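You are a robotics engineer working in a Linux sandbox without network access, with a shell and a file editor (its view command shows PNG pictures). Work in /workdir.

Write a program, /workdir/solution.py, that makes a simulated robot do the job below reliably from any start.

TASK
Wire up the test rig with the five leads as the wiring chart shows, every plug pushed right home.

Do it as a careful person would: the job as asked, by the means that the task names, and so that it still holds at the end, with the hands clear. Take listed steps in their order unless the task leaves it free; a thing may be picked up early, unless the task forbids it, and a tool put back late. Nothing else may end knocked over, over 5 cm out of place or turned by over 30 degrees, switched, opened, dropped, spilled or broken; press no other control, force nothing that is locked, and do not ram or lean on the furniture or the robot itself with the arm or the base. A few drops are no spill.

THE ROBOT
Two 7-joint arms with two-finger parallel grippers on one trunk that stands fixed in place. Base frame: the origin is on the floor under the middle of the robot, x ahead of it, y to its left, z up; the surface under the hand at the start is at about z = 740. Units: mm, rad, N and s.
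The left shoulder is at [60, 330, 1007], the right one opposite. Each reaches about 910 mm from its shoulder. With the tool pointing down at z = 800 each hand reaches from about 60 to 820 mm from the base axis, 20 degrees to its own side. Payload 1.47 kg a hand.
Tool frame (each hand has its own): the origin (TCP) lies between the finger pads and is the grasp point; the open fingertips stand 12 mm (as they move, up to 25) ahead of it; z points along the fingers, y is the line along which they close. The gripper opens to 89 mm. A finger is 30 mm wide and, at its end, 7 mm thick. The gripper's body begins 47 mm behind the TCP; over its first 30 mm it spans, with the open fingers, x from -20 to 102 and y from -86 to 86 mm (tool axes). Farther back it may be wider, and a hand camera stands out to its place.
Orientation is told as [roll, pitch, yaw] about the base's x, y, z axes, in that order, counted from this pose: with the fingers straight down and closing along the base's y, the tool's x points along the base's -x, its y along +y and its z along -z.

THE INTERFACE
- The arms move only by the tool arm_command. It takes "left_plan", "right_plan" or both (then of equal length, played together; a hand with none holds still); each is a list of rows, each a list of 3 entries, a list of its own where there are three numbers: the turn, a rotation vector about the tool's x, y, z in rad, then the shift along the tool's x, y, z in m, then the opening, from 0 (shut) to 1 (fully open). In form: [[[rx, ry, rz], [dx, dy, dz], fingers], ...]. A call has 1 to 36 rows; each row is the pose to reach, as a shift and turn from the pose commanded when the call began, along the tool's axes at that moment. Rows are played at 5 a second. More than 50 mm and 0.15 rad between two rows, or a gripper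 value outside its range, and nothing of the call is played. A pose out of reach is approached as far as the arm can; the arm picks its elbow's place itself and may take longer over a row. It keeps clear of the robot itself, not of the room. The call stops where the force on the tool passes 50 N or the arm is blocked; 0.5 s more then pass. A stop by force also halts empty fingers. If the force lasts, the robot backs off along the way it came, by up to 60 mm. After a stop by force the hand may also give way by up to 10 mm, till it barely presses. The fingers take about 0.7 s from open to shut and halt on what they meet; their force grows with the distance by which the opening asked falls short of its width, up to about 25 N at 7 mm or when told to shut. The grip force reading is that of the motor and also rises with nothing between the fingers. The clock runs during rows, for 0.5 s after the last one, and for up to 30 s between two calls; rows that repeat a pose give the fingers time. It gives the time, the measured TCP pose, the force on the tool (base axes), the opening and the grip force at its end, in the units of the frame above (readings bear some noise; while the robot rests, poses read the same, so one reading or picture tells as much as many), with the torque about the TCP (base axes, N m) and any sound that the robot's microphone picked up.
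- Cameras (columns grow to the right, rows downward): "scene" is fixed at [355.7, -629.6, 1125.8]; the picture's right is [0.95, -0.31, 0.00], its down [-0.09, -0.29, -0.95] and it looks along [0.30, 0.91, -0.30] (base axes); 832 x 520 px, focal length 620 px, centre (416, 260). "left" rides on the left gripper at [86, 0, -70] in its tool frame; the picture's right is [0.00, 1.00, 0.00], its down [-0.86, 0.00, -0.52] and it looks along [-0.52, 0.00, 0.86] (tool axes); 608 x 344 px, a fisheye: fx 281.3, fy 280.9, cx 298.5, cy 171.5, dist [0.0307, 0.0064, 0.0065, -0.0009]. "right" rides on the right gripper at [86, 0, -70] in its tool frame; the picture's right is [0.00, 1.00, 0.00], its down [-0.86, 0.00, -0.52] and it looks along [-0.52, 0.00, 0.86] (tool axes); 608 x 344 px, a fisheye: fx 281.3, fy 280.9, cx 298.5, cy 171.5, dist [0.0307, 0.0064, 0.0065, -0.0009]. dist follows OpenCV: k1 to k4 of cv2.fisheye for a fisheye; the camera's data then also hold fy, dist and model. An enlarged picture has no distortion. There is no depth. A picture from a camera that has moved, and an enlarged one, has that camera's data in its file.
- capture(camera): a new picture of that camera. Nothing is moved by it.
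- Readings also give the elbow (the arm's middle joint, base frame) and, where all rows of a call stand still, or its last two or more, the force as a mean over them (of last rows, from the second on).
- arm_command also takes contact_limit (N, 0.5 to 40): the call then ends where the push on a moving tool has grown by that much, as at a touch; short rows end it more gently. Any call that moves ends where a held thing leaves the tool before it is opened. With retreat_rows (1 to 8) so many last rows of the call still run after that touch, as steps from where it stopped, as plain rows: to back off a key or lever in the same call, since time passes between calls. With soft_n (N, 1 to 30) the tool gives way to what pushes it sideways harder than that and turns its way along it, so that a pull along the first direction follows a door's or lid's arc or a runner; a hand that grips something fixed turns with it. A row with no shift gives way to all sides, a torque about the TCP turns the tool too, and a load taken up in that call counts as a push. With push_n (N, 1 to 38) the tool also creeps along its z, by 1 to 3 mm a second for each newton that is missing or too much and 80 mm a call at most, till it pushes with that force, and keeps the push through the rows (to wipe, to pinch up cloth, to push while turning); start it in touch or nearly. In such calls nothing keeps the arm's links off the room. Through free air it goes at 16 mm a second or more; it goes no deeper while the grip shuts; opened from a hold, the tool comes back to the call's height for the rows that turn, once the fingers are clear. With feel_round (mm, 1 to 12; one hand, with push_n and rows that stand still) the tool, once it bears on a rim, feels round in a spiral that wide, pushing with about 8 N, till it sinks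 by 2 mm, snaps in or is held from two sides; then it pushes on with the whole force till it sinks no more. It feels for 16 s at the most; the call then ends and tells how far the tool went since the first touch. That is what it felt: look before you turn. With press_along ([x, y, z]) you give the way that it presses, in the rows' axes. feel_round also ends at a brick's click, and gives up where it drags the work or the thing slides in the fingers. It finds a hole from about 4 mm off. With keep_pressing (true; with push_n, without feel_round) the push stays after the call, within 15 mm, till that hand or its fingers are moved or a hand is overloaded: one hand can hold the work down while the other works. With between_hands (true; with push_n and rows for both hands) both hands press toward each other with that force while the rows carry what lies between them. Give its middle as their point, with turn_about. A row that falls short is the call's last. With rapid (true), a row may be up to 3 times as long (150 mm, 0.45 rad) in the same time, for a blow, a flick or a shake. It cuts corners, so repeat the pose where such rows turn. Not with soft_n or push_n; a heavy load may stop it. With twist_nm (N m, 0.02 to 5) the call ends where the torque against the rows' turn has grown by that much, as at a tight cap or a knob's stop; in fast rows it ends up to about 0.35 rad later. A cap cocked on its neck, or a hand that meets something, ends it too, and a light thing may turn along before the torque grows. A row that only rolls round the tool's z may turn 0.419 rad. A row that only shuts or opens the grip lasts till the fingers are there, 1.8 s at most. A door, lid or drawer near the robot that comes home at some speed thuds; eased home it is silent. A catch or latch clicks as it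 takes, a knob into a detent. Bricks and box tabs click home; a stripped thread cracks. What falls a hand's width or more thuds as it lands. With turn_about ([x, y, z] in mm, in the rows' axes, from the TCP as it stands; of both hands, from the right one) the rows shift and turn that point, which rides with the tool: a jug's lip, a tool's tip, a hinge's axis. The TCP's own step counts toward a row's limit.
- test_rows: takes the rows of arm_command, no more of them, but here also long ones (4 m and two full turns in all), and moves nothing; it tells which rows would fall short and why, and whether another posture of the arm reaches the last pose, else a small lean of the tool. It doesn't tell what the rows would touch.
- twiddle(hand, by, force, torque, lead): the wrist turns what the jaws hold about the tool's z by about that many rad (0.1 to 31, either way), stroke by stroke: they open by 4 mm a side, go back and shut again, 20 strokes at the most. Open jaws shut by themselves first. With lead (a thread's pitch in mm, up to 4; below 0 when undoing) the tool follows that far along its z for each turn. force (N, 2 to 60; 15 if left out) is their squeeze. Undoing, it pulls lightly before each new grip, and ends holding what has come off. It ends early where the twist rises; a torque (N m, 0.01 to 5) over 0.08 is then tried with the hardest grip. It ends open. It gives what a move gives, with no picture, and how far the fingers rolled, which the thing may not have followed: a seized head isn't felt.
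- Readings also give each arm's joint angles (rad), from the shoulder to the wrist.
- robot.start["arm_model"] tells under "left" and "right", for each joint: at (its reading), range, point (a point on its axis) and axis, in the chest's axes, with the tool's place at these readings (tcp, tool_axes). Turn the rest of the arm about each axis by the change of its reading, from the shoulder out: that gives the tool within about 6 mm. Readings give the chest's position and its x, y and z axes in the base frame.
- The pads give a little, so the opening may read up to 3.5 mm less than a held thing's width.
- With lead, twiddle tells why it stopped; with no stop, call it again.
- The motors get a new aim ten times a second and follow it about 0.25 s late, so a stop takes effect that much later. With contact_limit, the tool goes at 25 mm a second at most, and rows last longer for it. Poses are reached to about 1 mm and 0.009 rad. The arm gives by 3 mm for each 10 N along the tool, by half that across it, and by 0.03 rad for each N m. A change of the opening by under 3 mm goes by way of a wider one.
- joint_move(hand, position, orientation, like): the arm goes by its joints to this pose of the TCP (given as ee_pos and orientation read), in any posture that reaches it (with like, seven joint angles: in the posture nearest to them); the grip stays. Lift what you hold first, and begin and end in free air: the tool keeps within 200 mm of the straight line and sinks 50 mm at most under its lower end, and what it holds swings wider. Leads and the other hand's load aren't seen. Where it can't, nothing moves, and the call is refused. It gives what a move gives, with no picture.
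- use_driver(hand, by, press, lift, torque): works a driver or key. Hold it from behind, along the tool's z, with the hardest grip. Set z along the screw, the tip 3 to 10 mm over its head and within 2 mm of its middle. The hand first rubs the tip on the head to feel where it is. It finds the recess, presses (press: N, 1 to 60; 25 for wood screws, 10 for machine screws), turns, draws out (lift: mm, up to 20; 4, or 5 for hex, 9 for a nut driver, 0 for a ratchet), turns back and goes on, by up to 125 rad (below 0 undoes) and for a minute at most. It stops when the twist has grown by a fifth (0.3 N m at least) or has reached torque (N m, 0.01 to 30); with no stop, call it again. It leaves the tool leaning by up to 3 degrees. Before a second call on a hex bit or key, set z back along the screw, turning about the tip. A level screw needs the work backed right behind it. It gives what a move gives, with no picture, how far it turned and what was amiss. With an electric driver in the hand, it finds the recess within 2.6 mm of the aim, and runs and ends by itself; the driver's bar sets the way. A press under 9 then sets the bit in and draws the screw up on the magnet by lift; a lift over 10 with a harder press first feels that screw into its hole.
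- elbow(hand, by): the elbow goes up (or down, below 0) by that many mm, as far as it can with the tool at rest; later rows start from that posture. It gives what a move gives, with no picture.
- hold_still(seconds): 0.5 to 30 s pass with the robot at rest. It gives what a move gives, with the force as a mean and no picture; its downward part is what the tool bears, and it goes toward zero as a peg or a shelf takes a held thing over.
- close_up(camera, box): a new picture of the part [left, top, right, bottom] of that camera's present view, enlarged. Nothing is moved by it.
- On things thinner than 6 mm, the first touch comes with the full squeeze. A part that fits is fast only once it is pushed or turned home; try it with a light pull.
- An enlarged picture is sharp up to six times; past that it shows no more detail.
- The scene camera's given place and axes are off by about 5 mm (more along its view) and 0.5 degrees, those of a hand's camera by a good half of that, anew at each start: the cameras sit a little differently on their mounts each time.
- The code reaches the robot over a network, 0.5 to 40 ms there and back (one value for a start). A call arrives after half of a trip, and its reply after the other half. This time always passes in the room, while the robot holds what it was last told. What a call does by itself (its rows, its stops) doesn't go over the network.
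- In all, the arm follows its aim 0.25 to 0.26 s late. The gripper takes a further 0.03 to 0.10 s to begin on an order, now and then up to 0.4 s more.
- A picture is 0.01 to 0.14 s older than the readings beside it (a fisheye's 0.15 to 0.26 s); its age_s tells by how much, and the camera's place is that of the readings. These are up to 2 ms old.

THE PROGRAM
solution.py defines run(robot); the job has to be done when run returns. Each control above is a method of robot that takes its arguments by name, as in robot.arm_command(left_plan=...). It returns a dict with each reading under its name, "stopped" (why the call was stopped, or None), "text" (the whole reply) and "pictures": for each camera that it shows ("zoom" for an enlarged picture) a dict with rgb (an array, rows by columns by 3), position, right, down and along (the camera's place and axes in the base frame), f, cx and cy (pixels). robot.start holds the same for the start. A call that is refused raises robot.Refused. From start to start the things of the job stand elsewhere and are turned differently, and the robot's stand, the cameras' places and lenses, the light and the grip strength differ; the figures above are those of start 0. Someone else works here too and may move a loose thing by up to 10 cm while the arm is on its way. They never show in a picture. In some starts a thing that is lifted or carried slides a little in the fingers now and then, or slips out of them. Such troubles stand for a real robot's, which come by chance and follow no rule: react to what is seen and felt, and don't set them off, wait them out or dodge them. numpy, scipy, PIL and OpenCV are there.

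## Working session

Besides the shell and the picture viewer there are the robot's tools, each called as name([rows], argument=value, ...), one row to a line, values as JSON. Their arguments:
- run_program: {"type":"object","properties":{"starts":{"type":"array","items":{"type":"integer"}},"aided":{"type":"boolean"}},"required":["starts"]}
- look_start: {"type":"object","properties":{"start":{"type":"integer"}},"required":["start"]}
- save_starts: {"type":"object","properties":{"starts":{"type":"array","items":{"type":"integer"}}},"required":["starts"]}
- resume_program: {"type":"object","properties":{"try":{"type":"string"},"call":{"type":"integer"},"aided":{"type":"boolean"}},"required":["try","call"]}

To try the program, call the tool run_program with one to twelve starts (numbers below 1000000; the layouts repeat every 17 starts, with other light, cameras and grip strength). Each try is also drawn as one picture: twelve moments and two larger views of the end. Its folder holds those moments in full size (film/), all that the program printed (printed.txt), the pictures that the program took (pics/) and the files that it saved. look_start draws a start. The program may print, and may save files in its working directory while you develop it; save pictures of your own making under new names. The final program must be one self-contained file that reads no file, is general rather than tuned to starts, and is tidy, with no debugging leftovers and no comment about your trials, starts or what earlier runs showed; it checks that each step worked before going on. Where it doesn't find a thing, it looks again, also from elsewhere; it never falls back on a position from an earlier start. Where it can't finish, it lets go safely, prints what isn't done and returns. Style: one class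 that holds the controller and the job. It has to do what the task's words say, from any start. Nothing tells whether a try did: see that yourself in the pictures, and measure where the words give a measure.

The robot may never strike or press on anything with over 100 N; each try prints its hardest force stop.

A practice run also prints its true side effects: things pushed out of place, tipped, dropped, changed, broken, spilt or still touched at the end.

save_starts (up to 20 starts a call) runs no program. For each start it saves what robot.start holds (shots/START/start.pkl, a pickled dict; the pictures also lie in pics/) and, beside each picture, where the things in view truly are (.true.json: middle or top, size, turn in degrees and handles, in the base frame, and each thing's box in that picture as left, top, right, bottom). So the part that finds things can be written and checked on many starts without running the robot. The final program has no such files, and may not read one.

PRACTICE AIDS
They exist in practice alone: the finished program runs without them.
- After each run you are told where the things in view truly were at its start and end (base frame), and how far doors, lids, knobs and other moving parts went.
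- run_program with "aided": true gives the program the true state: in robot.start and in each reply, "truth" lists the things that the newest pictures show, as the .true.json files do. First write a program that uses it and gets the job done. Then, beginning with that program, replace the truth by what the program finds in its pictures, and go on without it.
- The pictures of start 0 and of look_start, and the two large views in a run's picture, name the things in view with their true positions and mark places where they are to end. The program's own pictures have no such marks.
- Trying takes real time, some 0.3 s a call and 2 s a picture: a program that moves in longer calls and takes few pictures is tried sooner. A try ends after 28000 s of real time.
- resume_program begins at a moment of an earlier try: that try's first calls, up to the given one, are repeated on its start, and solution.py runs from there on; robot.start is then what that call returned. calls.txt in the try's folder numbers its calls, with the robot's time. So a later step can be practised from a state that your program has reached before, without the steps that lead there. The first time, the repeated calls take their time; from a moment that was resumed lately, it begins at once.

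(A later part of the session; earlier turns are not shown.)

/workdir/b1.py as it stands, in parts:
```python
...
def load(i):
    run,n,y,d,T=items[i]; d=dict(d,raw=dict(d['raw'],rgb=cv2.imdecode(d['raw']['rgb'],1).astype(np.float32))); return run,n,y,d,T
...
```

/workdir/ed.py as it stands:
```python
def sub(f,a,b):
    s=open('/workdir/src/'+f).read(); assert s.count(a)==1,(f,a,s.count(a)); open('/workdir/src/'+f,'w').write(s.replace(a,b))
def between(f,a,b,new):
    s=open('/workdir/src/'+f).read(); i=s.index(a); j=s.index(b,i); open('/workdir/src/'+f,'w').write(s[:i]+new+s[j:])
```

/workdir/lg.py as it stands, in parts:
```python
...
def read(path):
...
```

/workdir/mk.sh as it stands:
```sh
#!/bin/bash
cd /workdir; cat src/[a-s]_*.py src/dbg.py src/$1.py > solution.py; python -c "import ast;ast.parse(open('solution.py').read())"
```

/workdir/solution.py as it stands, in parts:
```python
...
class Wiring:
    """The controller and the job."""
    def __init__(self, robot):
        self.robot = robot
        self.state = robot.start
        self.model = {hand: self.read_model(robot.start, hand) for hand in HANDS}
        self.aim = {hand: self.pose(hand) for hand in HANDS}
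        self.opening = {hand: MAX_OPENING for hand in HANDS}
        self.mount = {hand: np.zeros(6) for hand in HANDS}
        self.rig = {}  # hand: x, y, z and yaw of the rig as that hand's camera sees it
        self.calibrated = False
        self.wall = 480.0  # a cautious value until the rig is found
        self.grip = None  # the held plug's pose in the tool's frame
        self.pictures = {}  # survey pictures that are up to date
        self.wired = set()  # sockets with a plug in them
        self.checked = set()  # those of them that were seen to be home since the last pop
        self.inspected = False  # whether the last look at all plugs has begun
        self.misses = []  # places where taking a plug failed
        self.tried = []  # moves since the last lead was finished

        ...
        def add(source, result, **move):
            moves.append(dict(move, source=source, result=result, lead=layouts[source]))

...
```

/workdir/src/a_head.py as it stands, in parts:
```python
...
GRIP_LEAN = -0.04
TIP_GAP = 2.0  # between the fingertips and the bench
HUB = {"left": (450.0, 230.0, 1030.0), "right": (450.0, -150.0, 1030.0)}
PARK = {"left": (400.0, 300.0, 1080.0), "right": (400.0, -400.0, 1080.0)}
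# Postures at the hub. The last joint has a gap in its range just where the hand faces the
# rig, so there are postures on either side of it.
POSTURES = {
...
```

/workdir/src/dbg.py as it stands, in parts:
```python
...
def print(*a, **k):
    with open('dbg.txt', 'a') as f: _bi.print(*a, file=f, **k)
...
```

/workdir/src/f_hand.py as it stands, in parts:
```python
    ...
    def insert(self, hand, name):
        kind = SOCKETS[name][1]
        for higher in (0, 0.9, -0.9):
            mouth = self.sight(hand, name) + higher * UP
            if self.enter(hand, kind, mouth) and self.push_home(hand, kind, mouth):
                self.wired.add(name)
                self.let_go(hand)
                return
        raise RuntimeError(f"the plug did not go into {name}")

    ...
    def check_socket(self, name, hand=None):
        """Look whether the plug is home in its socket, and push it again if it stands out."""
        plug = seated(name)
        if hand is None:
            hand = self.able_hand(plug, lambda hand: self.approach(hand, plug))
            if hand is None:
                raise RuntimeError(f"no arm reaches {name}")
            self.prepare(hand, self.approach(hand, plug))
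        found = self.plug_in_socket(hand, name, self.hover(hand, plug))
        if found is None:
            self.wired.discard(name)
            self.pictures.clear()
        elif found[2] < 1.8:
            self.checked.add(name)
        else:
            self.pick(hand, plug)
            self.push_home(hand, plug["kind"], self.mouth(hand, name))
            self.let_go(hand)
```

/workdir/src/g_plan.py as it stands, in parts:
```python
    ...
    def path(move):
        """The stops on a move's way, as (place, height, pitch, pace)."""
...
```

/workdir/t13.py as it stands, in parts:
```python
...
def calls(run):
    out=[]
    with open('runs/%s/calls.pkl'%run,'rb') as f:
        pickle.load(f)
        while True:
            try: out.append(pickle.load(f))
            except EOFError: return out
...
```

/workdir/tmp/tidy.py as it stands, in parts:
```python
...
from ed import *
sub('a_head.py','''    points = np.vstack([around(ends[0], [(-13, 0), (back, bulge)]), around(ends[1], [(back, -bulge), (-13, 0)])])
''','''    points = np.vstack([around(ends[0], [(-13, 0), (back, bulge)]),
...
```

run_program(starts=[1012,1013,1014,1015,1016,52031,60412,77777,83120,250003,481516,930211], aided=false)

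```text
start 1012: the program ran to its end; ended at 916 s after 471 calls; force stops 0; side effects: none; picture: runs/032_start1012/film.png
truly, at the start (base frame, mm): red power lead middle [460.0, 438.0, 743.0]; yellow power plug middle [553.0, 431.0, 746.0], turned -114.0 degrees; yellow power plug middle [527.0, 372.0, 746.0], turned -114.0 degrees; red power lead middle [454.0, 4.0, 743.0]; yellow power plug middle [545.0, 27.0, 746.0], turned -96.0 degrees; yellow power plug middle [539.0, -37.0, 746.0], turned -96.0 degrees; black motor lead middle [406.0, 194.0, 745.0]; orange motor plug middle [497.0, 189.0, 746.0], turned -111.0 degrees; orange motor plug middle [474.0, 135.0, 746.0], turned -111.0 degrees; blue signal lead middle [451.0, 151.0, 743.0]; white signal plug middle [541.0, 137.0, 746.0], turned -119.0 degrees; white signal plug middle [510.0, 81.0, 746.0], turned -119.0 degrees; blue signal lead middle [501.0, -83.0, 743.0]; white signal plug middle [592.0, -90.0, 746.0], turned -115.0 degrees; white signal plug middle [565.0, -148.0, 746.0], turned -115.0 degrees; flight controller middle [468.0, -310.0, 744.0], turned 0.0 degrees
truly, at the end (base frame, mm): red power lead middle [559.0, 359.0, 760.0]; yellow power plug middle [643.0, 411.0, 774.0], turned -90.0 degrees; yellow power plug middle [643.0, 307.0, 774.0], turned -90.0 degrees; red power lead middle [558.0, 233.0, 759.0]; yellow power plug middle [643.0, 265.0, 774.0], turned -90.0 degrees; yellow power plug middle [644.0, 203.0, 774.0], turned -90.0 degrees; black motor lead middle [558.0, 109.0, 765.0]; orange motor plug middle [641.0, 161.0, 774.0], turned -90.0 degrees; orange motor plug middle [641.0, 57.0, 774.0], turned -90.0 degrees; blue signal lead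 middle [560.0, 57.0, 764.0]; white signal plug middle [641.0, 119.0, 774.0], turned -90.0 degrees; white signal plug middle [641.0, -5.0, 774.0], turned -90.0 degrees; blue signal lead middle [556.0, -120.0, 764.0]; white signal plug middle [641.0, -89.0, 774.0], turned -90.0 degrees; white signal plug middle [641.0, -151.0, 774.0], turned -90.0 degrees; drone camera middle [465.0, -460.0, 751.0], turned -180.0 degrees
Trouble: the motor plug sits badly in the fingers
All five leads are wired and seen to be home.

start 1013: the program ran to its end; ended at 976 s after 527 calls; force stops 0; side effects: none; picture: runs/032_start1013/film.png
truly, at the start (base frame, mm): red power lead middle [501.0, 438.0, 743.0]; yellow power plug middle [595.0, 438.0, 746.0], turned -110.0 degrees; yellow power plug middle [573.0, 378.0, 746.0], turned -110.0 degrees; red power lead middle [462.0, 78.0, 743.0]; yellow power plug middle [555.0, 78.0, 746.0], turned -110.0 degrees; yellow power plug middle [534.0, 18.0, 746.0], turned -110.0 degrees; black motor lead middle [464.0, 254.0, 743.0]; orange motor plug middle [536.0, 311.0, 746.0], turned -72.0 degrees; orange motor plug middle [555.0, 250.0, 746.0], turned -72.0 degrees; blue signal lead middle [497.0, 179.0, 743.0]; white signal plug middle [588.0, 196.0, 746.0], turned -100.0 degrees; white signal plug middle [577.0, 133.0, 746.0], turned -100.0 degrees; blue signal lead middle [393.0, 24.0, 743.0]; white signal plug middle [479.0, 56.0, 746.0], turned -90.0 degrees; white signal plug middle [478.0, -8.0, 746.0], turned -90.0 degrees; flight controller middle [468.0, -260.0, 744.0], turned 0.0 degrees
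truly, at the end (base frame, mm): red power lead middle [558.0, 409.0, 764.0]; yellow power plug middle [644.0, 461.0, 774.0], turned -90.0 degrees; yellow power plug middle [644.0, 357.0, 774.0], turned -90.0 degrees; red power lead middle [558.0, 283.0, 758.0]; yellow power plug middle [644.0, 315.0, 774.0], turned -90.0 degrees; yellow power plug middle [644.0, 253.0, 774.0], turned -90.0 degrees; black motor lead middle [558.0, 159.0, 766.0]; orange motor plug middle [642.0, 211.0, 774.0], turned -90.0 degrees; orange motor plug middle [642.0, 107.0, 774.0], turned -90.0 degrees; blue signal lead middle [560.0, 107.0, 764.0]; white signal plug middle [642.0, 169.0, 774.0], turned -90.0 degrees; white signal plug middle [642.0, 45.0, 774.0], turned -90.0 degrees; blue signal lead middle [556.0, -70.0, 763.0]; white signal plug middle [642.0, -39.0, 774.0], turned -90.0 degrees; white signal plug middle [641.0, -101.0, 774.0], turned -90.0 degrees; drone camera middle [465.0, -410.0, 751.0], turned 180.0 degrees
All five leads are wired and seen to be home.

start 1014: the program ran to its end; ended at 1226 s after 612 calls; force stops 0; side effects: none; picture: runs/032_start1014/film.png
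truly, at the start (base frame, mm): red power lead middle [505.0, 478.0, 743.0]; yellow power plug middle [599.0, 473.0, 746.0], turned -113.0 degrees; yellow power plug middle [574.0, 414.0, 746.0], turned -113.0 degrees; red power lead middle [500.0, 2.0, 743.0]; yellow power plug middle [563.0, 71.0, 746.0], turned -62.0 degrees; yellow power plug middle [592.0, 15.0, 746.0], turned -62.0 degrees; black motor lead middle [462.0, 241.0, 743.0]; orange motor plug middle [554.0, 242.0, 746.0], turned -110.0 degrees; orange motor plug middle [532.0, 182.0, 746.0], turned -110.0 degrees; blue signal lead middle [548.0, 160.0, 743.0]; white signal plug middle [633.0, 169.0, 746.0], turned -95.0 degrees; white signal plug middle [628.0, 105.0, 746.0], turned -94.0 degrees; blue signal lead middle [525.0, -80.0, 743.0]; white signal plug middle [617.0, -81.0, 746.0], turned -111.0 degrees; white signal plug middle [594.0, -141.0, 746.0], turned -111.0 degrees; flight controller middle [518.0, -260.0, 744.0], turned 0.0 degrees
truly, at the end (base frame, mm): red power lead middle [609.0, 409.0, 760.0]; yellow power plug middle [694.0, 461.0, 774.0], turned -90.0 degrees; yellow power plug middle [694.0, 357.0, 774.0], turned -90.0 degrees; red power lead middle [607.0, 284.0, 760.0]; yellow power plug middle [694.0, 315.0, 774.0], turned -90.0 degrees; yellow power plug middle [694.0, 253.0, 774.0], turned -90.0 degrees; black motor lead middle [608.0, 159.0, 765.0]; orange motor plug middle [692.0, 211.0, 774.0], turned -90.0 degrees; orange motor plug middle [692.0, 107.0, 774.0], turned -90.0 degrees; blue signal lead middle [611.0, 116.0, 764.0]; white signal plug middle [692.0, 169.0, 774.0], turned -90.0 degrees; white signal plug middle [692.0, 45.0, 774.0], turned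 -90.0 degrees; blue signal lead middle [606.0, -70.0, 764.0]; white signal plug middle [692.0, -39.0, 774.0], turned -90.0 degrees; white signal plug middle [692.0, -101.0, 774.0], turned -90.0 degrees; drone camera middle [515.0, -410.0, 751.0], turned 180.0 degrees
All five leads are wired and seen to be home.

start 1015: the program ran to its end; ended at 755 s after 415 calls; force stops 0; side effects: none; picture: runs/032_start1015/film.png
truly, at the start (base frame, mm): red power lead middle [367.0, 442.0, 743.0]; yellow power plug middle [459.0, 423.0, 746.0], turned -122.0 degrees; yellow power plug middle [425.0, 368.0, 746.0], turned -122.0 degrees; red power lead middle [387.0, 81.0, 743.0]; yellow power plug middle [481.0, 83.0, 746.0], turned -108.0 degrees; yellow power plug middle [460.0, 23.0, 746.0], turned -108.0 degrees; black motor lead middle [397.0, 318.0, 743.0]; orange motor plug middle [483.0, 358.0, 746.0], turned -93.0 degrees; orange motor plug middle [480.0, 295.0, 746.0], turned -93.0 degrees; blue signal lead middle [504.0, 92.0, 743.0]; white signal plug middle [567.0, 87.0, 746.0], turned -89.0 degrees; white signal plug middle [568.0, 23.0, 746.0], turned -89.0 degrees; blue signal lead middle [421.0, -10.0, 743.0]; white signal plug middle [509.0, -34.0, 746.0], turned -126.0 degrees; white signal plug middle [472.0, -86.0, 746.0], turned -125.0 degrees; propeller duct middle [530.0, -253.0, 753.0], turned -90.0 degrees
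truly, at the end (base frame, mm): red power lead middle [509.0, 409.0, 762.0]; yellow power plug middle [594.0, 461.0, 774.0], turned -90.0 degrees; yellow power plug middle [594.0, 357.0, 774.0], turned -90.0 degrees; red power lead middle [507.0, 284.0, 760.0]; yellow power plug middle [594.0, 315.0, 774.0], turned -90.0 degrees; yellow power plug middle [594.0, 253.0, 774.0], turned -90.0 degrees; black motor lead middle [510.0, 149.0, 765.0]; orange motor plug middle [592.0, 211.0, 774.0], turned -90.0 degrees; orange motor plug middle [592.0, 107.0, 774.0], turned -90.0 degrees; blue signal lead middle [522.0, 127.0, 759.0]; white signal plug middle [592.0, 169.0, 774.0], turned -90.0 degrees; white signal plug middle [592.0, 45.0, 774.0], turned -90.0 degrees; blue signal lead middle [506.0, -70.0, 764.0]; white signal plug middle [592.0, -39.0, 774.0], turned -90.0 degrees; white signal plug middle [592.0, -101.0, 774.0], turned -90.0 degrees; drone camera middle [415.0, -410.0, 751.0], turned 180.0 degrees
All five leads are wired and seen to be home.

start 1016: the program ran to its end; ended at 690 s after 380 calls; force stops 0; side effects: none; picture: runs/032_start1016/film.png
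truly, at the start (base frame, mm): red power lead middle [462.0, 353.0, 743.0]; yellow power plug middle [543.0, 400.0, 746.0], turned -80.0 degrees; yellow power plug middle [554.0, 337.0, 746.0], turned -80.0 degrees; red power lead middle [493.0, -14.0, 743.0]; yellow power plug middle [577.0, 19.0, 746.0], turned -83.0 degrees; yellow power plug middle [585.0, -44.0, 746.0], turned -83.0 degrees; black motor lead middle [509.0, 281.0, 743.0]; orange motor plug middle [601.0, 287.0, 746.0], turned -107.0 degrees; orange motor plug middle [583.0, 226.0, 746.0], turned -107.0 degrees; blue signal lead middle [492.0, 148.0, 743.0]; white signal plug middle [584.0, 145.0, 746.0], turned -112.0 degrees; white signal plug middle [560.0, 85.0, 746.0], turned -112.0 degrees; blue signal lead middle [432.0, -124.0, 743.0]; white signal plug middle [495.0, -57.0, 746.0], turned -64.0 degrees; white signal plug middle [523.0, -114.0, 746.0], turned -63.0 degrees; flight controller middle [468.0, -310.0, 744.0], turned 0.0 degrees
truly, at the end (base frame, mm): red power lead middle [558.0, 359.0, 764.0]; yellow power plug middle [643.0, 411.0, 774.0], turned -90.0 degrees; yellow power plug middle [643.0, 307.0, 774.0], turned -90.0 degrees; red power lead middle [557.0, 242.0, 763.0]; yellow power plug middle [643.0, 265.0, 774.0], turned -90.0 degrees; yellow power plug middle [643.0, 203.0, 774.0], turned -90.0 degrees; black motor lead middle [558.0, 109.0, 766.0]; orange motor plug middle [641.0, 161.0, 774.0], turned -90.0 degrees; orange motor plug middle [641.0, 57.0, 774.0], turned -90.0 degrees; blue signal lead middle [560.0, 57.0, 764.0]; white signal plug middle [642.0, 119.0, 774.0], turned -90.0 degrees; white signal plug middle [642.0, -5.0, 774.0], turned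 -90.0 degrees; blue signal lead middle [556.0, -120.0, 764.0]; white signal plug middle [641.0, -89.0, 774.0], turned -90.0 degrees; white signal plug middle [642.0, -151.0, 774.0], turned -90.0 degrees; drone camera middle [465.0, -460.0, 751.0], turned -180.0 degrees
All five leads are wired and seen to be home.

start 52031: the program ran to its end; ended at 954 s after 480 calls; force stops 0; side effects: none; picture: runs/032_start52031/film.png
truly, at the start (base frame, mm): red power lead middle [505.0, 478.0, 743.0]; yellow power plug middle [599.0, 473.0, 746.0], turned -113.0 degrees; yellow power plug middle [574.0, 414.0, 746.0], turned -113.0 degrees; red power lead middle [500.0, 2.0, 743.0]; yellow power plug middle [563.0, 71.0, 746.0], turned -62.0 degrees; yellow power plug middle [592.0, 15.0, 746.0], turned -62.0 degrees; black motor lead middle [462.0, 241.0, 743.0]; orange motor plug middle [554.0, 242.0, 746.0], turned -110.0 degrees; orange motor plug middle [532.0, 182.0, 746.0], turned -110.0 degrees; blue signal lead middle [548.0, 160.0, 743.0]; white signal plug middle [633.0, 169.0, 746.0], turned -95.0 degrees; white signal plug middle [628.0, 105.0, 746.0], turned -94.0 degrees; blue signal lead middle [525.0, -80.0, 743.0]; white signal plug middle [617.0, -81.0, 746.0], turned -111.0 degrees; white signal plug middle [594.0, -141.0, 746.0], turned -111.0 degrees; flight controller middle [518.0, -260.0, 744.0], turned 0.0 degrees
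truly, at the end (base frame, mm): red power lead middle [608.0, 409.0, 764.0]; yellow power plug middle [694.0, 461.0, 774.0], turned -90.0 degrees; yellow power plug middle [694.0, 357.0, 774.0], turned -90.0 degrees; red power lead middle [607.0, 284.0, 760.0]; yellow power plug middle [694.0, 315.0, 774.0], turned -90.0 degrees; yellow power plug middle [694.0, 253.0, 774.0], turned -90.0 degrees; black motor lead middle [608.0, 159.0, 764.0]; orange motor plug middle [692.0, 211.0, 774.0], turned -90.0 degrees; orange motor plug middle [691.0, 107.0, 774.0], turned -90.0 degrees; blue signal lead middle [611.0, 116.0, 764.0]; white signal plug middle [692.0, 169.0, 774.0], turned -90.0 degrees; white signal plug middle [692.0, 45.0, 774.0], turned -90.0 degrees; blue signal lead middle [606.0, -69.0, 764.0]; white signal plug middle [691.0, -39.0, 774.0], turned -90.0 degrees; white signal plug middle [691.0, -101.0, 774.0], turned -90.0 degrees; drone camera middle [515.0, -410.0, 751.0], turned 180.0 degrees
All five leads are wired and seen to be home.

start 60412: the program ran to its end; ended at 1171 s after 592 calls; force stops 0; side effects: none; picture: runs/032_start60412/film.png
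truly, at the start (base frame, mm): red power lead middle [505.0, 478.0, 743.0]; yellow power plug middle [599.0, 473.0, 746.0], turned -113.0 degrees; yellow power plug middle [574.0, 414.0, 746.0], turned -113.0 degrees; red power lead middle [500.0, 2.0, 743.0]; yellow power plug middle [563.0, 71.0, 746.0], turned -62.0 degrees; yellow power plug middle [592.0, 15.0, 746.0], turned -62.0 degrees; black motor lead middle [462.0, 241.0, 743.0]; orange motor plug middle [554.0, 242.0, 746.0], turned -110.0 degrees; orange motor plug middle [532.0, 182.0, 746.0], turned -110.0 degrees; blue signal lead middle [548.0, 160.0, 743.0]; white signal plug middle [632.0, 169.0, 746.0], turned -94.0 degrees; white signal plug middle [627.0, 105.0, 746.0], turned -94.0 degrees; blue signal lead middle [525.0, -80.0, 743.0]; white signal plug middle [617.0, -81.0, 746.0], turned -111.0 degrees; white signal plug middle [594.0, -141.0, 746.0], turned -111.0 degrees; flight controller middle [518.0, -260.0, 744.0], turned 0.0 degrees
truly, at the end (base frame, mm): red power lead middle [608.0, 409.0, 764.0]; yellow power plug middle [694.0, 461.0, 774.0], turned -90.0 degrees; yellow power plug middle [694.0, 357.0, 774.0], turned -90.0 degrees; red power lead middle [607.0, 284.0, 760.0]; yellow power plug middle [694.0, 315.0, 774.0], turned -90.0 degrees; yellow power plug middle [693.0, 253.0, 774.0], turned -90.0 degrees; black motor lead middle [608.0, 159.0, 765.0]; orange motor plug middle [691.0, 211.0, 774.0], turned -90.0 degrees; orange motor plug middle [691.0, 107.0, 774.0], turned -90.0 degrees; blue signal lead middle [611.0, 116.0, 764.0]; white signal plug middle [691.0, 169.0, 774.0], turned -90.0 degrees; white signal plug middle [692.0, 45.0, 774.0], turned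 -90.0 degrees; blue signal lead middle [606.0, -70.0, 763.0]; white signal plug middle [691.0, -39.0, 774.0], turned -90.0 degrees; white signal plug middle [692.0, -101.0, 774.0], turned -90.0 degrees; drone camera middle [515.0, -410.0, 751.0], turned -180.0 degrees
Trouble: the power plug sits badly in the fingers
Trouble: the power plug sits badly in the fingers
All five leads are wired and seen to be home.

start 77777: the program ran to its end; ended at 952 s after 527 calls; force stops 0; side effects: none; picture: runs/032_start77777/film.png
truly, at the start (base frame, mm): red power lead middle [566.0, 449.0, 743.0]; yellow power plug middle [660.0, 454.0, 746.0], turned -107.0 degrees; yellow power plug middle [641.0, 393.0, 746.0], turned -107.0 degrees; red power lead middle [521.0, 8.0, 743.0]; yellow power plug middle [613.0, 20.0, 746.0], turned -102.0 degrees; yellow power plug middle [600.0, -42.0, 746.0], turned -103.0 degrees; black motor lead middle [504.0, 213.0, 743.0]; orange motor plug middle [574.0, 272.0, 746.0], turned -71.0 degrees; orange motor plug middle [595.0, 212.0, 746.0], turned -71.0 degrees; blue signal lead middle [528.0, 90.0, 743.0]; white signal plug middle [614.0, 127.0, 746.0], turned -86.0 degrees; white signal plug middle [613.0, 67.0, 746.0], turned -83.0 degrees; blue signal lead middle [558.0, -157.0, 743.0]; white signal plug middle [644.0, -123.0, 746.0], turned -89.0 degrees; white signal plug middle [645.0, -187.0, 746.0], turned -89.0 degrees
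truly, at the end (base frame, mm): red power lead middle [608.0, 359.0, 763.0]; yellow power plug middle [694.0, 411.0, 774.0], turned -90.0 degrees; yellow power plug middle [694.0, 307.0, 774.0], turned -90.0 degrees; red power lead middle [606.0, 234.0, 764.0]; yellow power plug middle [694.0, 265.0, 774.0], turned -90.0 degrees; yellow power plug middle [694.0, 203.0, 774.0], turned -90.0 degrees; black motor lead middle [608.0, 109.0, 766.0]; orange motor plug middle [692.0, 161.0, 774.0], turned -90.0 degrees; orange motor plug middle [692.0, 57.0, 774.0], turned -90.0 degrees; blue signal lead middle [610.0, 57.0, 764.0]; white signal plug middle [692.0, 119.0, 774.0], turned -90.0 degrees; white signal plug middle [691.0, -5.0, 774.0], turned -90.0 degrees; blue signal lead middle [607.0, -120.0, 763.0]; white signal plug middle [691.0, -89.0, 774.0], turned -90.0 degrees; white signal plug middle [691.0, -151.0, 774.0], turned -90.0 degrees; drone camera middle [515.0, -460.0, 751.0], turned 180.0 degrees
Trouble: the power plug sits badly in the fingers
Trouble: the signal plug sits badly in the fingers
All five leads are wired and seen to be home.

start 83120: the program ran to its end; ended at 771 s after 402 calls; force stops 0; side effects: none; picture: runs/032_start83120/film.png
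truly, at the start (base frame, mm): red power lead middle [461.0, 331.0, 743.0]; yellow power plug middle [526.0, 398.0, 746.0], turned -62.0 degrees; yellow power plug middle [556.0, 341.0, 746.0], turned -62.0 degrees; red power lead middle [395.0, 43.0, 743.0]; yellow power plug middle [488.0, 42.0, 746.0], turned -110.0 degrees; yellow power plug middle [466.0, -18.0, 746.0], turned -110.0 degrees; black motor lead middle [378.0, 232.0, 743.0]; orange motor plug middle [455.0, 282.0, 746.0], turned -77.0 degrees; orange motor plug middle [469.0, 220.0, 746.0], turned -77.0 degrees; blue signal lead middle [475.0, 211.0, 743.0]; white signal plug middle [565.0, 227.0, 746.0], turned -101.0 degrees; white signal plug middle [553.0, 164.0, 746.0], turned -101.0 degrees; blue signal lead middle [451.0, -61.0, 743.0]; white signal plug middle [540.0, -42.0, 746.0], turned -98.0 degrees; white signal plug middle [531.0, -106.0, 746.0], turned -98.0 degrees; flight controller middle [418.0, -310.0, 744.0], turned 0.0 degrees
truly, at the end (base frame, mm): red power lead middle [508.0, 361.0, 764.0]; yellow power plug middle [594.0, 411.0, 774.0], turned -90.0 degrees; yellow power plug middle [594.0, 307.0, 774.0], turned -90.0 degrees; red power lead middle [506.0, 234.0, 764.0]; yellow power plug middle [594.0, 265.0, 774.0], turned -90.0 degrees; yellow power plug middle [594.0, 203.0, 774.0], turned -90.0 degrees; black motor lead middle [509.0, 109.0, 763.0]; orange motor plug middle [592.0, 161.0, 774.0], turned -90.0 degrees; orange motor plug middle [592.0, 57.0, 774.0], turned -90.0 degrees; blue signal lead middle [510.0, 57.0, 765.0]; white signal plug middle [592.0, 119.0, 774.0], turned -90.0 degrees; white signal plug middle [592.0, -5.0, 774.0], turned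 -90.0 degrees; blue signal lead middle [506.0, -120.0, 765.0]; white signal plug middle [591.0, -89.0, 774.0], turned -90.0 degrees; white signal plug middle [591.0, -151.0, 774.0], turned -90.0 degrees; drone camera middle [415.0, -460.0, 751.0], turned 180.0 degrees
All five leads are wired and seen to be home.

start 250003: the program ran to its end; ended at 766 s after 407 calls; force stops 0; side effects: none; picture: runs/032_start250003/film.png
truly, at the start (base frame, mm): red power lead middle [471.0, 366.0, 743.0]; yellow power plug middle [534.0, 435.0, 746.0], turned -62.0 degrees; yellow power plug middle [564.0, 378.0, 746.0], turned -62.0 degrees; red power lead middle [484.0, -26.0, 743.0]; yellow power plug middle [546.0, 44.0, 746.0], turned -62.0 degrees; yellow power plug middle [577.0, -12.0, 746.0], turned -61.0 degrees; black motor lead middle [480.0, 252.0, 743.0]; orange motor plug middle [559.0, 299.0, 746.0], turned -80.0 degrees; orange motor plug middle [570.0, 236.0, 746.0], turned -80.0 degrees; blue signal lead middle [455.0, 106.0, 743.0]; white signal plug middle [513.0, 177.0, 746.0], turned -60.0 degrees; white signal plug middle [546.0, 122.0, 746.0], turned -60.0 degrees; blue signal lead middle [459.0, -174.0, 743.0]; white signal plug middle [528.0, -114.0, 746.0], turned -69.0 degrees; white signal plug middle [551.0, -174.0, 746.0], turned -69.0 degrees; flight controller middle [468.0, -310.0, 744.0], turned 0.0 degrees
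truly, at the end (base frame, mm): red power lead middle [558.0, 359.0, 764.0]; yellow power plug middle [644.0, 411.0, 774.0], turned -90.0 degrees; yellow power plug middle [644.0, 307.0, 774.0], turned -90.0 degrees; red power lead middle [558.0, 233.0, 759.0]; yellow power plug middle [644.0, 265.0, 774.0], turned -90.0 degrees; yellow power plug middle [644.0, 203.0, 774.0], turned -90.0 degrees; black motor lead middle [558.0, 109.0, 763.0]; orange motor plug middle [642.0, 161.0, 774.0], turned -90.0 degrees; orange motor plug middle [641.0, 57.0, 774.0], turned -90.0 degrees; blue signal lead middle [560.0, 57.0, 766.0]; white signal plug middle [642.0, 119.0, 774.0], turned -90.0 degrees; white signal plug middle [641.0, -5.0, 774.0], turned -90.0 degrees; blue signal lead middle [556.0, -120.0, 765.0]; white signal plug middle [641.0, -89.0, 774.0], turned -90.0 degrees; white signal plug middle [641.0, -151.0, 774.0], turned -90.0 degrees; drone camera middle [465.0, -460.0, 751.0], turned 180.0 degrees
Trouble: the motor plug sits badly in the fingers
All five leads are wired and seen to be home.

start 481516: the program ran to its end; ended at 1031 s after 519 calls; force stops 0; side effects: none; picture: runs/032_start481516/film.png
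truly, at the start (base frame, mm): red power lead middle [570.0, 465.0, 743.0]; yellow power plug middle [662.0, 451.0, 746.0], turned -119.0 degrees; yellow power plug middle [632.0, 395.0, 746.0], turned -119.0 degrees; red power lead middle [495.0, 67.0, 743.0]; yellow power plug middle [587.0, 50.0, 746.0], turned -121.0 degrees; yellow power plug middle [554.0, -5.0, 746.0], turned -121.0 degrees; black motor lead middle [495.0, 288.0, 743.0]; orange motor plug middle [586.0, 302.0, 746.0], turned -102.0 degrees; orange motor plug middle [573.0, 239.0, 746.0], turned -102.0 degrees; blue signal lead middle [560.0, 202.0, 743.0]; white signal plug middle [654.0, 218.0, 746.0], turned -108.0 degrees; white signal plug middle [635.0, 157.0, 746.0], turned -108.0 degrees; blue signal lead middle [491.0, -85.0, 743.0]; white signal plug middle [581.0, -106.0, 746.0], turned -124.0 degrees; white signal plug middle [545.0, -159.0, 746.0], turned -124.0 degrees; flight controller middle [518.0, -310.0, 744.0], turned 0.0 degrees
truly, at the end (base frame, mm): red power lead middle [608.0, 359.0, 764.0]; yellow power plug middle [694.0, 411.0, 774.0], turned -90.0 degrees; yellow power plug middle [694.0, 307.0, 774.0], turned -90.0 degrees; red power lead middle [607.0, 234.0, 761.0]; yellow power plug middle [694.0, 265.0, 774.0], turned -90.0 degrees; yellow power plug middle [694.0, 203.0, 774.0], turned -90.0 degrees; black motor lead middle [608.0, 109.0, 766.0]; orange motor plug middle [692.0, 161.0, 774.0], turned -90.0 degrees; orange motor plug middle [692.0, 57.0, 774.0], turned -90.0 degrees; blue signal lead middle [611.0, 49.0, 764.0]; white signal plug middle [692.0, 119.0, 774.0], turned -90.0 degrees; white signal plug middle [692.0, -5.0, 774.0],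 turned -90.0 degrees; blue signal lead middle [606.0, -120.0, 765.0]; white signal plug middle [690.0, -89.0, 774.0], turned -90.0 degrees; white signal plug middle [691.0, -151.0, 774.0], turned -90.0 degrees; drone camera middle [515.0, -460.0, 751.0], turned 180.0 degrees
Trouble: the signal plug sits badly in the fingers
All five leads are wired and seen to be home.

start 930211: the program ran to its end; ended at 795 s after 415 calls; force stops 0; side effects: none; picture: runs/032_start930211/film.png
truly, at the start (base frame, mm): red power lead middle [371.0, 327.0, 744.0]; yellow power plug middle [456.0, 367.0, 746.0], turned -85.0 degrees; yellow power plug middle [461.0, 302.0, 747.0], turned -85.0 degrees; red power lead middle [470.0, 83.0, 748.0]; yellow power plug middle [562.0, 105.0, 746.0], turned -104.0 degrees; yellow power plug middle [547.0, 43.0, 747.0], turned -103.0 degrees; black motor lead middle [454.0, 310.0, 743.0]; orange motor plug middle [541.0, 339.0, 746.0], turned -92.0 degrees; orange motor plug middle [539.0, 275.0, 746.0], turned -92.0 degrees; blue signal lead middle [394.0, 165.0, 743.0]; white signal plug middle [476.0, 206.0, 746.0], turned -84.0 degrees; white signal plug middle [483.0, 142.0, 746.0], turned -84.0 degrees; blue signal lead middle [383.0, 65.0, 743.0]; white signal plug middle [474.0, 56.0, 746.0], turned -116.0 degrees; white signal plug middle [446.0, -2.0, 746.0], turned -116.0 degrees; propeller duct middle [530.0, -253.0, 753.0], turned -90.0 degrees
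truly, at the end (base frame, mm): red power lead middle [509.0, 409.0, 762.0]; yellow power plug middle [594.0, 461.0, 774.0], turned -90.0 degrees; yellow power plug middle [593.0, 357.0, 774.0], turned -90.0 degrees; red power lead middle [509.0, 273.0, 773.0]; yellow power plug middle [594.0, 315.0, 774.0], turned -90.0 degrees; yellow power plug middle [594.0, 253.0, 774.0], turned -90.0 degrees; black motor lead middle [508.0, 159.0, 763.0]; orange motor plug middle [591.0, 211.0, 774.0], turned -90.0 degrees; orange motor plug middle [591.0, 107.0, 774.0], turned -90.0 degrees; blue signal lead middle [507.0, -70.0, 763.0]; white signal plug middle [592.0, -39.0, 774.0], turned -90.0 degrees; white signal plug middle [592.0, -101.0, 774.0], turned -90.0 degrees; blue signal lead middle [510.0, 107.0, 766.0]; white signal plug middle [591.0, 169.0, 774.0], turned -90.0 degrees; white signal plug middle [592.0, 45.0, 774.0], turned -90.0 degrees; drone camera middle [415.0, -410.0, 751.0], turned -180.0 degrees
All five leads are wired and seen to be home.
```

```bash
cd /workdir; tail -32 runs/032_start481516/calls.txt | tr '\n' ';'; echo; python - <<'EOF'
import glob, cv2, numpy as np
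fs=sorted(glob.glob('/workdir/runs/032_start481516/pics/*.png'))[-4:]
print(fs)
ims=[cv2.imread(f)[230:530,160:460] for f in fs]
ims=[cv2.resize(i,(450,450),interpolation=cv2.INTER_CUBIC) for i in ims]
cv2.imwrite('/workdir/tmp/mo.png',np.hstack(ims))
EOF
cat res.py; cat src/t_res.py; grep -h "   socket" runs/030*/dbg.txt | awk '{print}' | sed 's/.*\[ *\([-0-9.]*\).*/\1/' | sort -n | awk '{a[NR]=$1} END{print NR, a[1],a[2],a[3],a[4],a[5],a[10],a[int(NR/2)],a[NR-5],a[NR]}'
```

```text
488 973.5 s arm_command;489 976.2 s arm_command;490 983.4 s joint_move;491 986.3 s arm_command;492 989.2 s arm_command;493 989.2 s close_up;494 990.2 s arm_command;495 991.6 s arm_command;496 993.7 s arm_command;497 993.7 s close_up;498 994.7 s arm_command;499 996.0 s arm_command;500 998.1 s arm_command;501 998.2 s close_up;502 999.3 s arm_command;503 1000.8 s arm_command;504 1003.0 s arm_command;505 1003.0 s close_up;506 1004.1 s arm_command;507 1007.5 s arm_command;508 1014.7 s joint_move;509 1015.9 s arm_command;510 1019.2 s arm_command;511 1021.3 s arm_command;512 1021.3 s close_up;513 1022.2 s arm_command;514 1024.2 s arm_command;515 1026.3 s arm_command;516 1026.3 s close_up;517 1027.1 s arm_command;518 1028.0 s arm_command;519 1031.1 s arm_command;
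['/workdir/runs/032_start481516/pics/549_zoom.png', '/workdir/runs/032_start481516/pics/553_zoom.png', '/workdir/runs/032_start481516/pics/561_zoom.png', '/workdir/runs/032_start481516/pics/565_zoom.png']
"""res.py RUN CALL : build solution.py that resumes with the state known at that call"""
import sys,os
from lg import *
run,call=sys.argv[1],int(sys.argv[2]); log=read('runs/'+run); rig={};mount={}
for d in log:
    if 'calibrate' not in d['tag'] and 'find_rig' not in d['tag']: rig[d['hand']]=d['rig'].tolist(); mount[d['hand']]=d['mount'].tolist()
for h in ('left','right'):
    if h not in rig:
        d=[d for d in log if d['hand']==h][-1]; rig[h]=d['rig'].tolist(); mount[h]=d['mount'].tolist()
wired=[d for d in log if d['call']>=call][0]['wired']
s=open('src/t_run.py').read().replace("    try:\n",f"""    w.rig={{h:np.array(v) for h,v in {rig}.items()}}; w.mount={{h:np.array(v) for h,v in {mount}.items()}}
    w.calibrated=True; w.wall=w.rig['left'][1]+92; w.wired=set({list(wired)}); w.checked=set(w.wired)
    try:
""",1)
open('src/t_res.py','w').write(s); os.system('./mk.sh t_res'); print(wired)

def run(robot):
    with open('calls.pkl', 'wb') as f: _pk.dump({k: v for k, v in robot.start.items() if k not in ('pictures', 'truth')}, f)
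    spy = _Spy(robot); w = Wiring(spy); spy.owner = w
    w.rig={h:np.array(v) for h,v in {'left': [649.4703583505881, 410.2930769858229, 740.0012481107766, 0.0015221829314232464], 'right': [649.5505791947265, 410.5254967228446, 739.8645024300994, 0.0008411183216584357]}.items()}; w.mount={h:np.array(v) for h,v in {'left': [-1.5515037163433374, 1.32526476603483, -4.282020316797089, 0.001722235042496565, -0.0001596438609088145, 0.004254465148812367], 'right': [1.2884085488180859, -1.5629331683691876, -1.362137402023718, 0.008678763822814049, 0.003233222134214336, -0.0012863493759890144]}.items()}
    w.calibrated=True; w.wall=w.rig['left'][1]+92; w.wired=set(['POWER', 'RADIO OUT', 'MOTOR IN', 'SPEED', 'AUX 2', 'MOTOR', 'DATA']); w.checked=set(w.wired)
    try:
        w.wire_up()
    except Exception:
        print(_tb.format_exc()); _bi.print(_tb.format_exc()[-200:])
    _bi.print('wired', len(w.wired), 'looks', _N[0])
276 -2.31 -2.3 -1.45 -1.14 -1.12 -0.77 -0.14 0.45 0.72
```

View /workdir/tmp/mo.png

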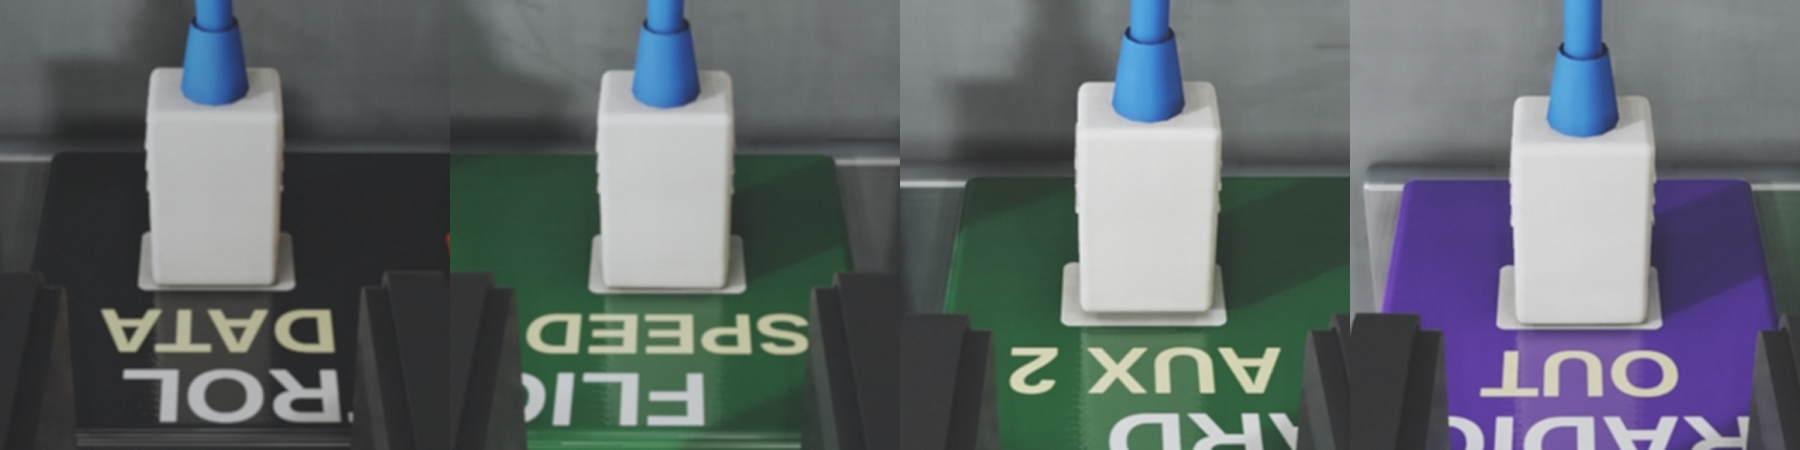

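```bash
cd /workdir; cat > tmp/gaps.py <<'EOF'
import glob,pickle,re,os,numpy as np
SOCK={"12 V":0,"FUSE IN":-104,"FUSE OUT":-146,"POWER":-208,"MOTOR":-250,"DATA":-292,"MOTOR IN":-354,"SPEED":-416,"AUX 2":-500,"RADIO OUT":-562}
rows=[]
for d in sorted(glob.glob('runs/02[78]_*')+glob.glob('runs/030_*')):
    L=[]
    with open(d+'/log.pkl','rb') as h:
        while True:
            try: x=pickle.load(h)
            except EOFError: break
            L.append((x.get('truth'),x['rig'],x['hand']))
    lines=open(d+'/dbg.txt').read().split('\n')
    look=None
    for i,l in enumerate(lines):
        m=re.match(r'\s+\[look (\d+)',l)
        if m: look=int(m.group(1))
        m=re.match(r'\s+socket (.*) \[\s*([-\d.]+)',l)
        if m:
            t,rig,hand=L[look]
            face=round(rig[0]/50)*50; y0=round((rig[1]-11)/50)*50+11
            p=[o for o in t or [] if 'plug' in o['name'] and abs(o['centre'][1]-y0-SOCK[m.group(1)])<3 and o['centre'][2]>770]
            tr=p[0]['centre'][0]-face+(6.5 if 'yellow' in p[0]['name'] else 8.5) if p else None
            rows.append((d,i,m.group(1),float(m.group(2)),tr,hand,round(rig[0]-face,2)))
import collections
by=collections.defaultdict(list)
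for r in rows: by[r[4]].append(r[3])
for k in sorted(by,key=lambda k:-99 if k is None else k): print(k,len(by[k]),np.round(np.percentile(by[k],[0,1,10,50,90,100]),2))
for r in rows:
    if r[3]<-0.8 or (r[4] is not None and r[4]<-1): print(r)
EOF
python tmp/gaps.py
```

```text
-1.5 2 [-2.31 -2.31 -2.31 -2.3  -2.3  -2.3 ]
-0.5 336 [-1.52 -1.07 -0.64 -0.18  0.21  0.77]
0.5 600 [-1.45 -0.87 -0.48 -0.15  0.19  0.67]
('runs/027_start113', 69, '12 V', -0.83, 0.5, 'left', np.float64(0.9))
('runs/027_start113', 125, '12 V', -0.95, 0.5, 'left', np.float64(0.9))
('runs/027_start113', 127, 'FUSE IN', -0.92, 0.5, 'left', np.float64(0.9))
('runs/027_start200', 32, 'SPEED', -0.86, -0.5, 'right', np.float64(-0.01))
('runs/027_start200', 82, 'MOTOR IN', -1.29, -0.5, 'left', np.float64(0.13))
('runs/027_start200', 88, 'AUX 2', -0.87, 0.5, 'right', np.float64(-0.01))
('runs/027_start202', 59, 'MOTOR', -0.82, -0.5, 'left', np.float64(0.17))
('runs/027_start202', 114, '12 V', -0.87, -0.5, 'left', np.float64(0.17))
('runs/027_start204', 64, 'MOTOR', -0.93, -0.5, 'left', np.float64(0.26))
('runs/027_start204', 114, 'MOTOR', -1.04, -0.5, 'left', np.float64(0.26))
('runs/027_start211', 48, '12 V', -0.99, -0.5, 'left', np.float64(0.61))
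('runs/027_start211', 108, 'FUSE OUT', -0.83, -0.5, 'left', np.float64(0.61))
('runs/027_start211', 110, '12 V', -0.99, -0.5, 'left', np.float64(0.61))
('runs/028_start301', 51, 'AUX 2', -0.83, -0.5, 'right', np.float64(-0.22))
('runs/028_start303', 78, '12 V', -0.98, -0.5, 'left', np.float64(1.21))
('runs/028_start303', 140, 'FUSE IN', -0.82, 0.5, 'left', np.float64(1.21))
('runs/028_start305', 88, 'MOTOR IN', -0.93, -0.5, 'left', np.float64(-0.53))
('runs/028_start305', 202, 'MOTOR IN', -0.93, -0.5, 'left', np.float64(-0.53))
('runs/028_start305', 302, 'MOTOR IN', -1.09, -0.5, 'left', np.float64(-0.53))
('runs/028_start308', 22, 'SPEED', -0.82, -0.5, 'left', np.float64(-0.48))
('runs/028_start312', 131, 'MOTOR IN', -1.52, -0.5, 'left', np.float64(-0.72))
('runs/030_start305', 117, 'MOTOR IN', -1.14, -0.5, 'left', np.float64(-0.08))
('runs/030_start402', 163, 'AUX 2', -1.45, 0.5, 'right', np.float64(-0.03))
('runs/030_start403', 38, 'DATA', -2.31, -1.5, 'left', np.float64(0.38))
('runs/030_start403', 40, 'DATA', -2.3, -1.5, 'left', np.float64(0.38))
('runs/030_start403', 129, 'DATA', -1.01, -0.5, 'left', np.float64(0.38))
('runs/030_start414', 75, '12 V', -0.99, 0.5, 'left', np.float64(1.16))
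('runs/030_start414', 109, '12 V', -1.03, 0.5, 'left', np.float64(1.16))
('runs/030_start414', 151, '12 V', -1.12, 0.5, 'left', np.float64(1.16))
```

```bash
cd /workdir; sed -n 28,50p runs/030_start403/dbg.txt | cut -c1-200; cat t13.py; grep -h "   home" runs/030*/dbg.txt | sed 's/[][]//g' | awk '{printf "%.1f\n",$2}' | sort -n | uniq -c | tr '\n' ';'
```

```text
   [look 26 hover call 130 ]
t 279.3 p(-170,-378,0)(-149,-437,1) p(-147,-35,-31)(-180,-89,-31) s(-68,-282,-2)(-64,-340,3) m(-122,-102,-3)(-124,-166,-2)
  plan 4.6 MOVE left signal [ -69. -283.] -> DATA None expect [ -52. -353.] 
   [look 29 hover call 146 ]
   [look 30 see_grip call 153 ]
   grip signal [-0.12 -0.85 -1.01] [-1.64 -0.66  0.88] 0.85
   enter [-0.   -0.31  0.48] [ 2.19 -0.05 -0.36]
   home [-2.33 -0.32 -0.16] [-15.1   1.8   6.1] False
      > 304.4 158 arm_command ['heard: snap']
   home [-0.72 -0.35  0.03] [-18.    3.    7.9] True
   [look 31 hover call 163 ]
   socket DATA [-2.31 -0.14 -0.09] 1.0
   [look 32 hover call 165 ]
   socket DATA [-2.3  -0.12 -0.09] 1.0
   home [-1.32  0.19 -0.17] [-16.    2.8   8.4] False
   home [-1.06  0.31 -0.58] [-19.7   3.7   8.9] False
   [look 33 hover call 176 ]
   socket DATA [-0.61 -0.04 -0.07] 1.0
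t 333.8 s(W)(-56,-363,-7) p(-170,-378,0)(-149,-438,1) p(-147,-35,-31)(-180,-89,-31) m(-122,-102,-3)(-125,-166,-2)
  plan 4.4 MOVE left signal [ -57. -364.] -> SPEED None expect [ -13. -292.] 
   [look 36 hover call 184 ]
   [look 37 see_grip call 191 ]
   grip signal [ 0.08 -0.58  0.05] [-0.16  0.19 -0.02] 0.96
import sys,pickle,numpy as np
def calls(run):
    out=[]
    with open('runs/%s/calls.pkl'%run,'rb') as f:
        pickle.load(f)
        while True:
            try: out.append(pickle.load(f))
            except EOFError: return out
if __name__=='__main__':
    run=sys.argv[1]; C=calls(run)
    for a,b in zip(sys.argv[2::2],sys.argv[3::2]):
        for n,name,kw,o,w in C:
            if int(a)<=n<=int(b):
                h='left' if 'left_plan' in kw or kw.get('hand')=='left' else 'right'
                print(n,name[:5],o['t'],h[0],o[h+'_ee_pos'],np.round(o[h+'_orientation'],2),'open',o[h+'_opening'],'gf',o[h+'_gripper_force'],'F',o[h+'_force'],(o['stopped'] or '')[:30])
        print()
      1 -2.3;      1 -1.4;      2 -1.3;      1 -1.1;      1 -1.0;      3 -0.9;      3 -0.8;      7 -0.7;      6 -0.6;      4 -0.5;      9 -0.4;     16 -0.3;     20 -0.2;     21 -0.1;      2 -0.0;      5 0.0;     13 0.1;      6 0.2;      4 0.3;      1 0.4;      3 0.5;      2 0.6;      3 0.7;      4 0.8;      1 1.0;
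```

```bash
cd /workdir; python t13.py 030_start403 153 176; python - <<'EOF'
import sys; sys.path.insert(0,'/workdir')
from t13 import *
import glob,re
# force at end of the pushes, and what the back-off does
F=[];B=[]
for d in sorted(glob.glob('runs/030_*')):
    C=calls(d[5:])
    for i,(n,name,kw,o,w) in enumerate(C):
        if kw.get('contact_limit')==32 and C[i+1][2].get('contact_limit')!=32:
            h='left' if 'left_plan' in kw else 'right'
            o2=C[i+1][3]; o3=C[i+2][3]
            F.append((o[h+'_force'][0],o2[h+'_force'][0],o3[h+'_force'][0],o2[h+'_ee_pos'][0]-o[h+'_ee_pos'][0],o3[h+'_ee_pos'][0]-o[h+'_ee_pos'][0],bool(o['stopped'])))
F=np.array(F,float); print(len(F)); print(np.round(np.percentile(F,[0,5,25,50,75,95,100],axis=0),1))
EOF
```

```text
154 arm_c 299.3 l [568.2, 169.7, 796.0] [ 0.01 -0.03 -0.  ] open 16.2 gf 21.8 F [-0.9, 0.7, 0.5] 
155 arm_c 300.2 l [567.6, 168.6, 797.2] [ 0.01 -0.03 -0.  ] open 16.2 gf 21.8 F [-0.8, 1.0, 0.2] 
156 arm_c 301.6 l [573.0, 168.8, 796.5] [ 0.01 -0.03 -0.  ] open 16.2 gf 21.9 F [-5.5, -0.1, 0.7] 
157 arm_c 303.3 l [577.7, 168.4, 797.0] [ 0.02 -0.02 -0.01] open 16.2 gf 22.1 F [-15.1, 1.8, 6.1] 
158 arm_c 304.4 l [579.4, 168.4, 797.3] [ 0.02 -0.01 -0.01] open 16.2 gf 22.1 F [-18.0, 3.0, 7.9] 
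159 arm_c 305.3 l [579.1, 168.5, 797.0] [ 0.02 -0.03 -0.01] open 16.2 gf 21.6 F [-2.5, -1.6, 2.9] 
160 arm_c 306.6 l [579.1, 169.2, 796.7] [ 0.02 -0.03 -0.01] open 25.8 gf 0.0 F [-0.2, 0.0, -0.2] 
161 arm_c 307.7 l [578.9, 169.3, 840.2] [ 0.02 -0.03 -0.01] open 25.8 gf 0.2 F [-0.3, 0.7, -0.3] 
162 arm_c 309.6 l [579.2, 169.1, 843.0] [ 0.   -0.04  0.  ] open 25.8 gf 0.0 F [-0.7, -0.5, -0.5] 
164 arm_c 311.6 l [579.2, 169.1, 843.0] [ 0.   -0.04  0.  ] open 25.8 gf 0.0 F [0.2, 0.8, 0.5] 
166 arm_c 312.4 l [576.2, 168.3, 835.8] [ 0.   -0.04  0.  ] open 25.8 gf 0.0 F [-0.7, -0.4, 0.3] 
167 arm_c 314.8 l [576.6, 168.5, 794.1] [ 0.   -0.04  0.  ] open 25.8 gf 0.1 F [0.3, -0.2, -0.5] 
168 arm_c 316.2 l [576.5, 168.5, 794.1] [ 0.   -0.04  0.  ] open 16.0 gf 21.5 F [-0.3, -0.2, 0.1] 
169 arm_c 317.7 l [577.7, 168.5, 794.4] [ 0.   -0.03  0.  ] open 16.0 gf 22.0 F [-16.0, 2.8, 8.4] 
170 arm_c 318.8 l [578.1, 168.6, 794.2] [ 0.   -0.02  0.  ] open 16.0 gf 22.2 F [-19.7, 3.7, 8.9] 
171 arm_c 319.7 l [577.6, 168.8, 793.8] [ 0.   -0.04  0.  ] open 16.0 gf 21.5 F [-0.3, 1.6, 0.1] 
172 arm_c 321.0 l [578.3, 168.3, 793.9] [ 0.   -0.04  0.  ] open 25.9 gf 0.1 F [0.8, -0.3, 0.5] 
173 arm_c 321.9 l [577.8, 168.3, 839.7] [ 0.   -0.04  0.  ] open 25.9 gf 0.0 F [0.2, 0.1, -0.5] 
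174 arm_c 322.8 l [578.4, 169.0, 869.5] [ 0.   -0.04  0.  ] open 25.9 gf 0.2 F [0.3, -0.3, 1.2] 
175 arm_c 324.7 l [580.2, 169.7, 844.2] [ 0.   -0.04  0.  ] open 25.9 gf 0.1 F [0.7, 0.7, 1.0] 

124
[[-22.7  -5.7  -1.3  -0.5  -1.3   0. ]
 [-17.7  -4.8  -0.8  -0.3  -0.4   0. ]
 [-15.5  -3.7  -0.3  -0.2  -0.2   0. ]
 [-14.   -2.6   0.   -0.2  -0.2   0. ]
 [-12.2  -1.2   0.4  -0.2   0.4   0. ]
 [-10.5   0.4   0.8  -0.1   0.8   0. ]
 [-10.1   2.9   1.2  -0.1   1.5   0. ]]
```

```bash
cd /workdir; python - <<'EOF'
from ed import *
sub('a_head.py','''TIP_GAP = 2.0  # between the fingertips and the bench
''','''TIP_GAP = 2.0  # between the fingertips and the bench
# How far a plug may seem to stand out of its socket, by how often it has been pushed again:
# one that goes no deeper is home, and the rest is the camera's error.
HOME_GAPS = (0.7, 1.2, 1.8)
''')
sub('a_head.py','''        self.inspected = False  # whether''','''        self.pushes = {}  # socket: how often its plug has been pushed again
        self.inspected = False  # whether''')
sub('f_hand.py','''                self.wired.add(name)
''','''                self.wired.add(name)
                self.pushes[name] = 0
''')
sub('f_hand.py','''        elif found[2] < 1.8:
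            self.checked.add(name)
        else:
''','''        elif found[2] < max(HOME_GAPS[:self.pushes[name] + 1]):
            self.checked.add(name)
        else:
            self.pushes[name] += 1
''')
s=open('src/t_run.py').read()
open('src/t_stress.py','w').write('''
_pis = Wiring.plug_in_socket
_forced = set()
def _pis2(self, hand, name, view):
    found = _pis(self, hand, name, view)
    if found is not None and self.inspected and name not in _forced:
        _forced.add(name); print('   FORCED', name, round(found[2], 2))
        return found[0], found[1], 3.0
    return found
Wiring.plug_in_socket = _pis2
'''+s)
EOF
./mk.sh t_stress; grep -n "pushes\|HOME_GAPS" solution.py
```

```text
64:HOME_GAPS = (0.7, 1.2, 1.8)Traceback (most recent call last):
  File "<stdin>", line 8, in <module>
  File "/workdir/ed.py", line 2, in sub
    s=open('/workdir/src/'+f).read(); assert s.count(a)==1,(f,a,s.count(a)); open('/workdir/src/'+f,'w').write(s.replace(a,b))
                                             ^^^^^^^^^^^^^
AssertionError: ('a_head.py', '        self.inspected = False  # whether', 0)
cat: src/t_stress.py: No such file or directory
```

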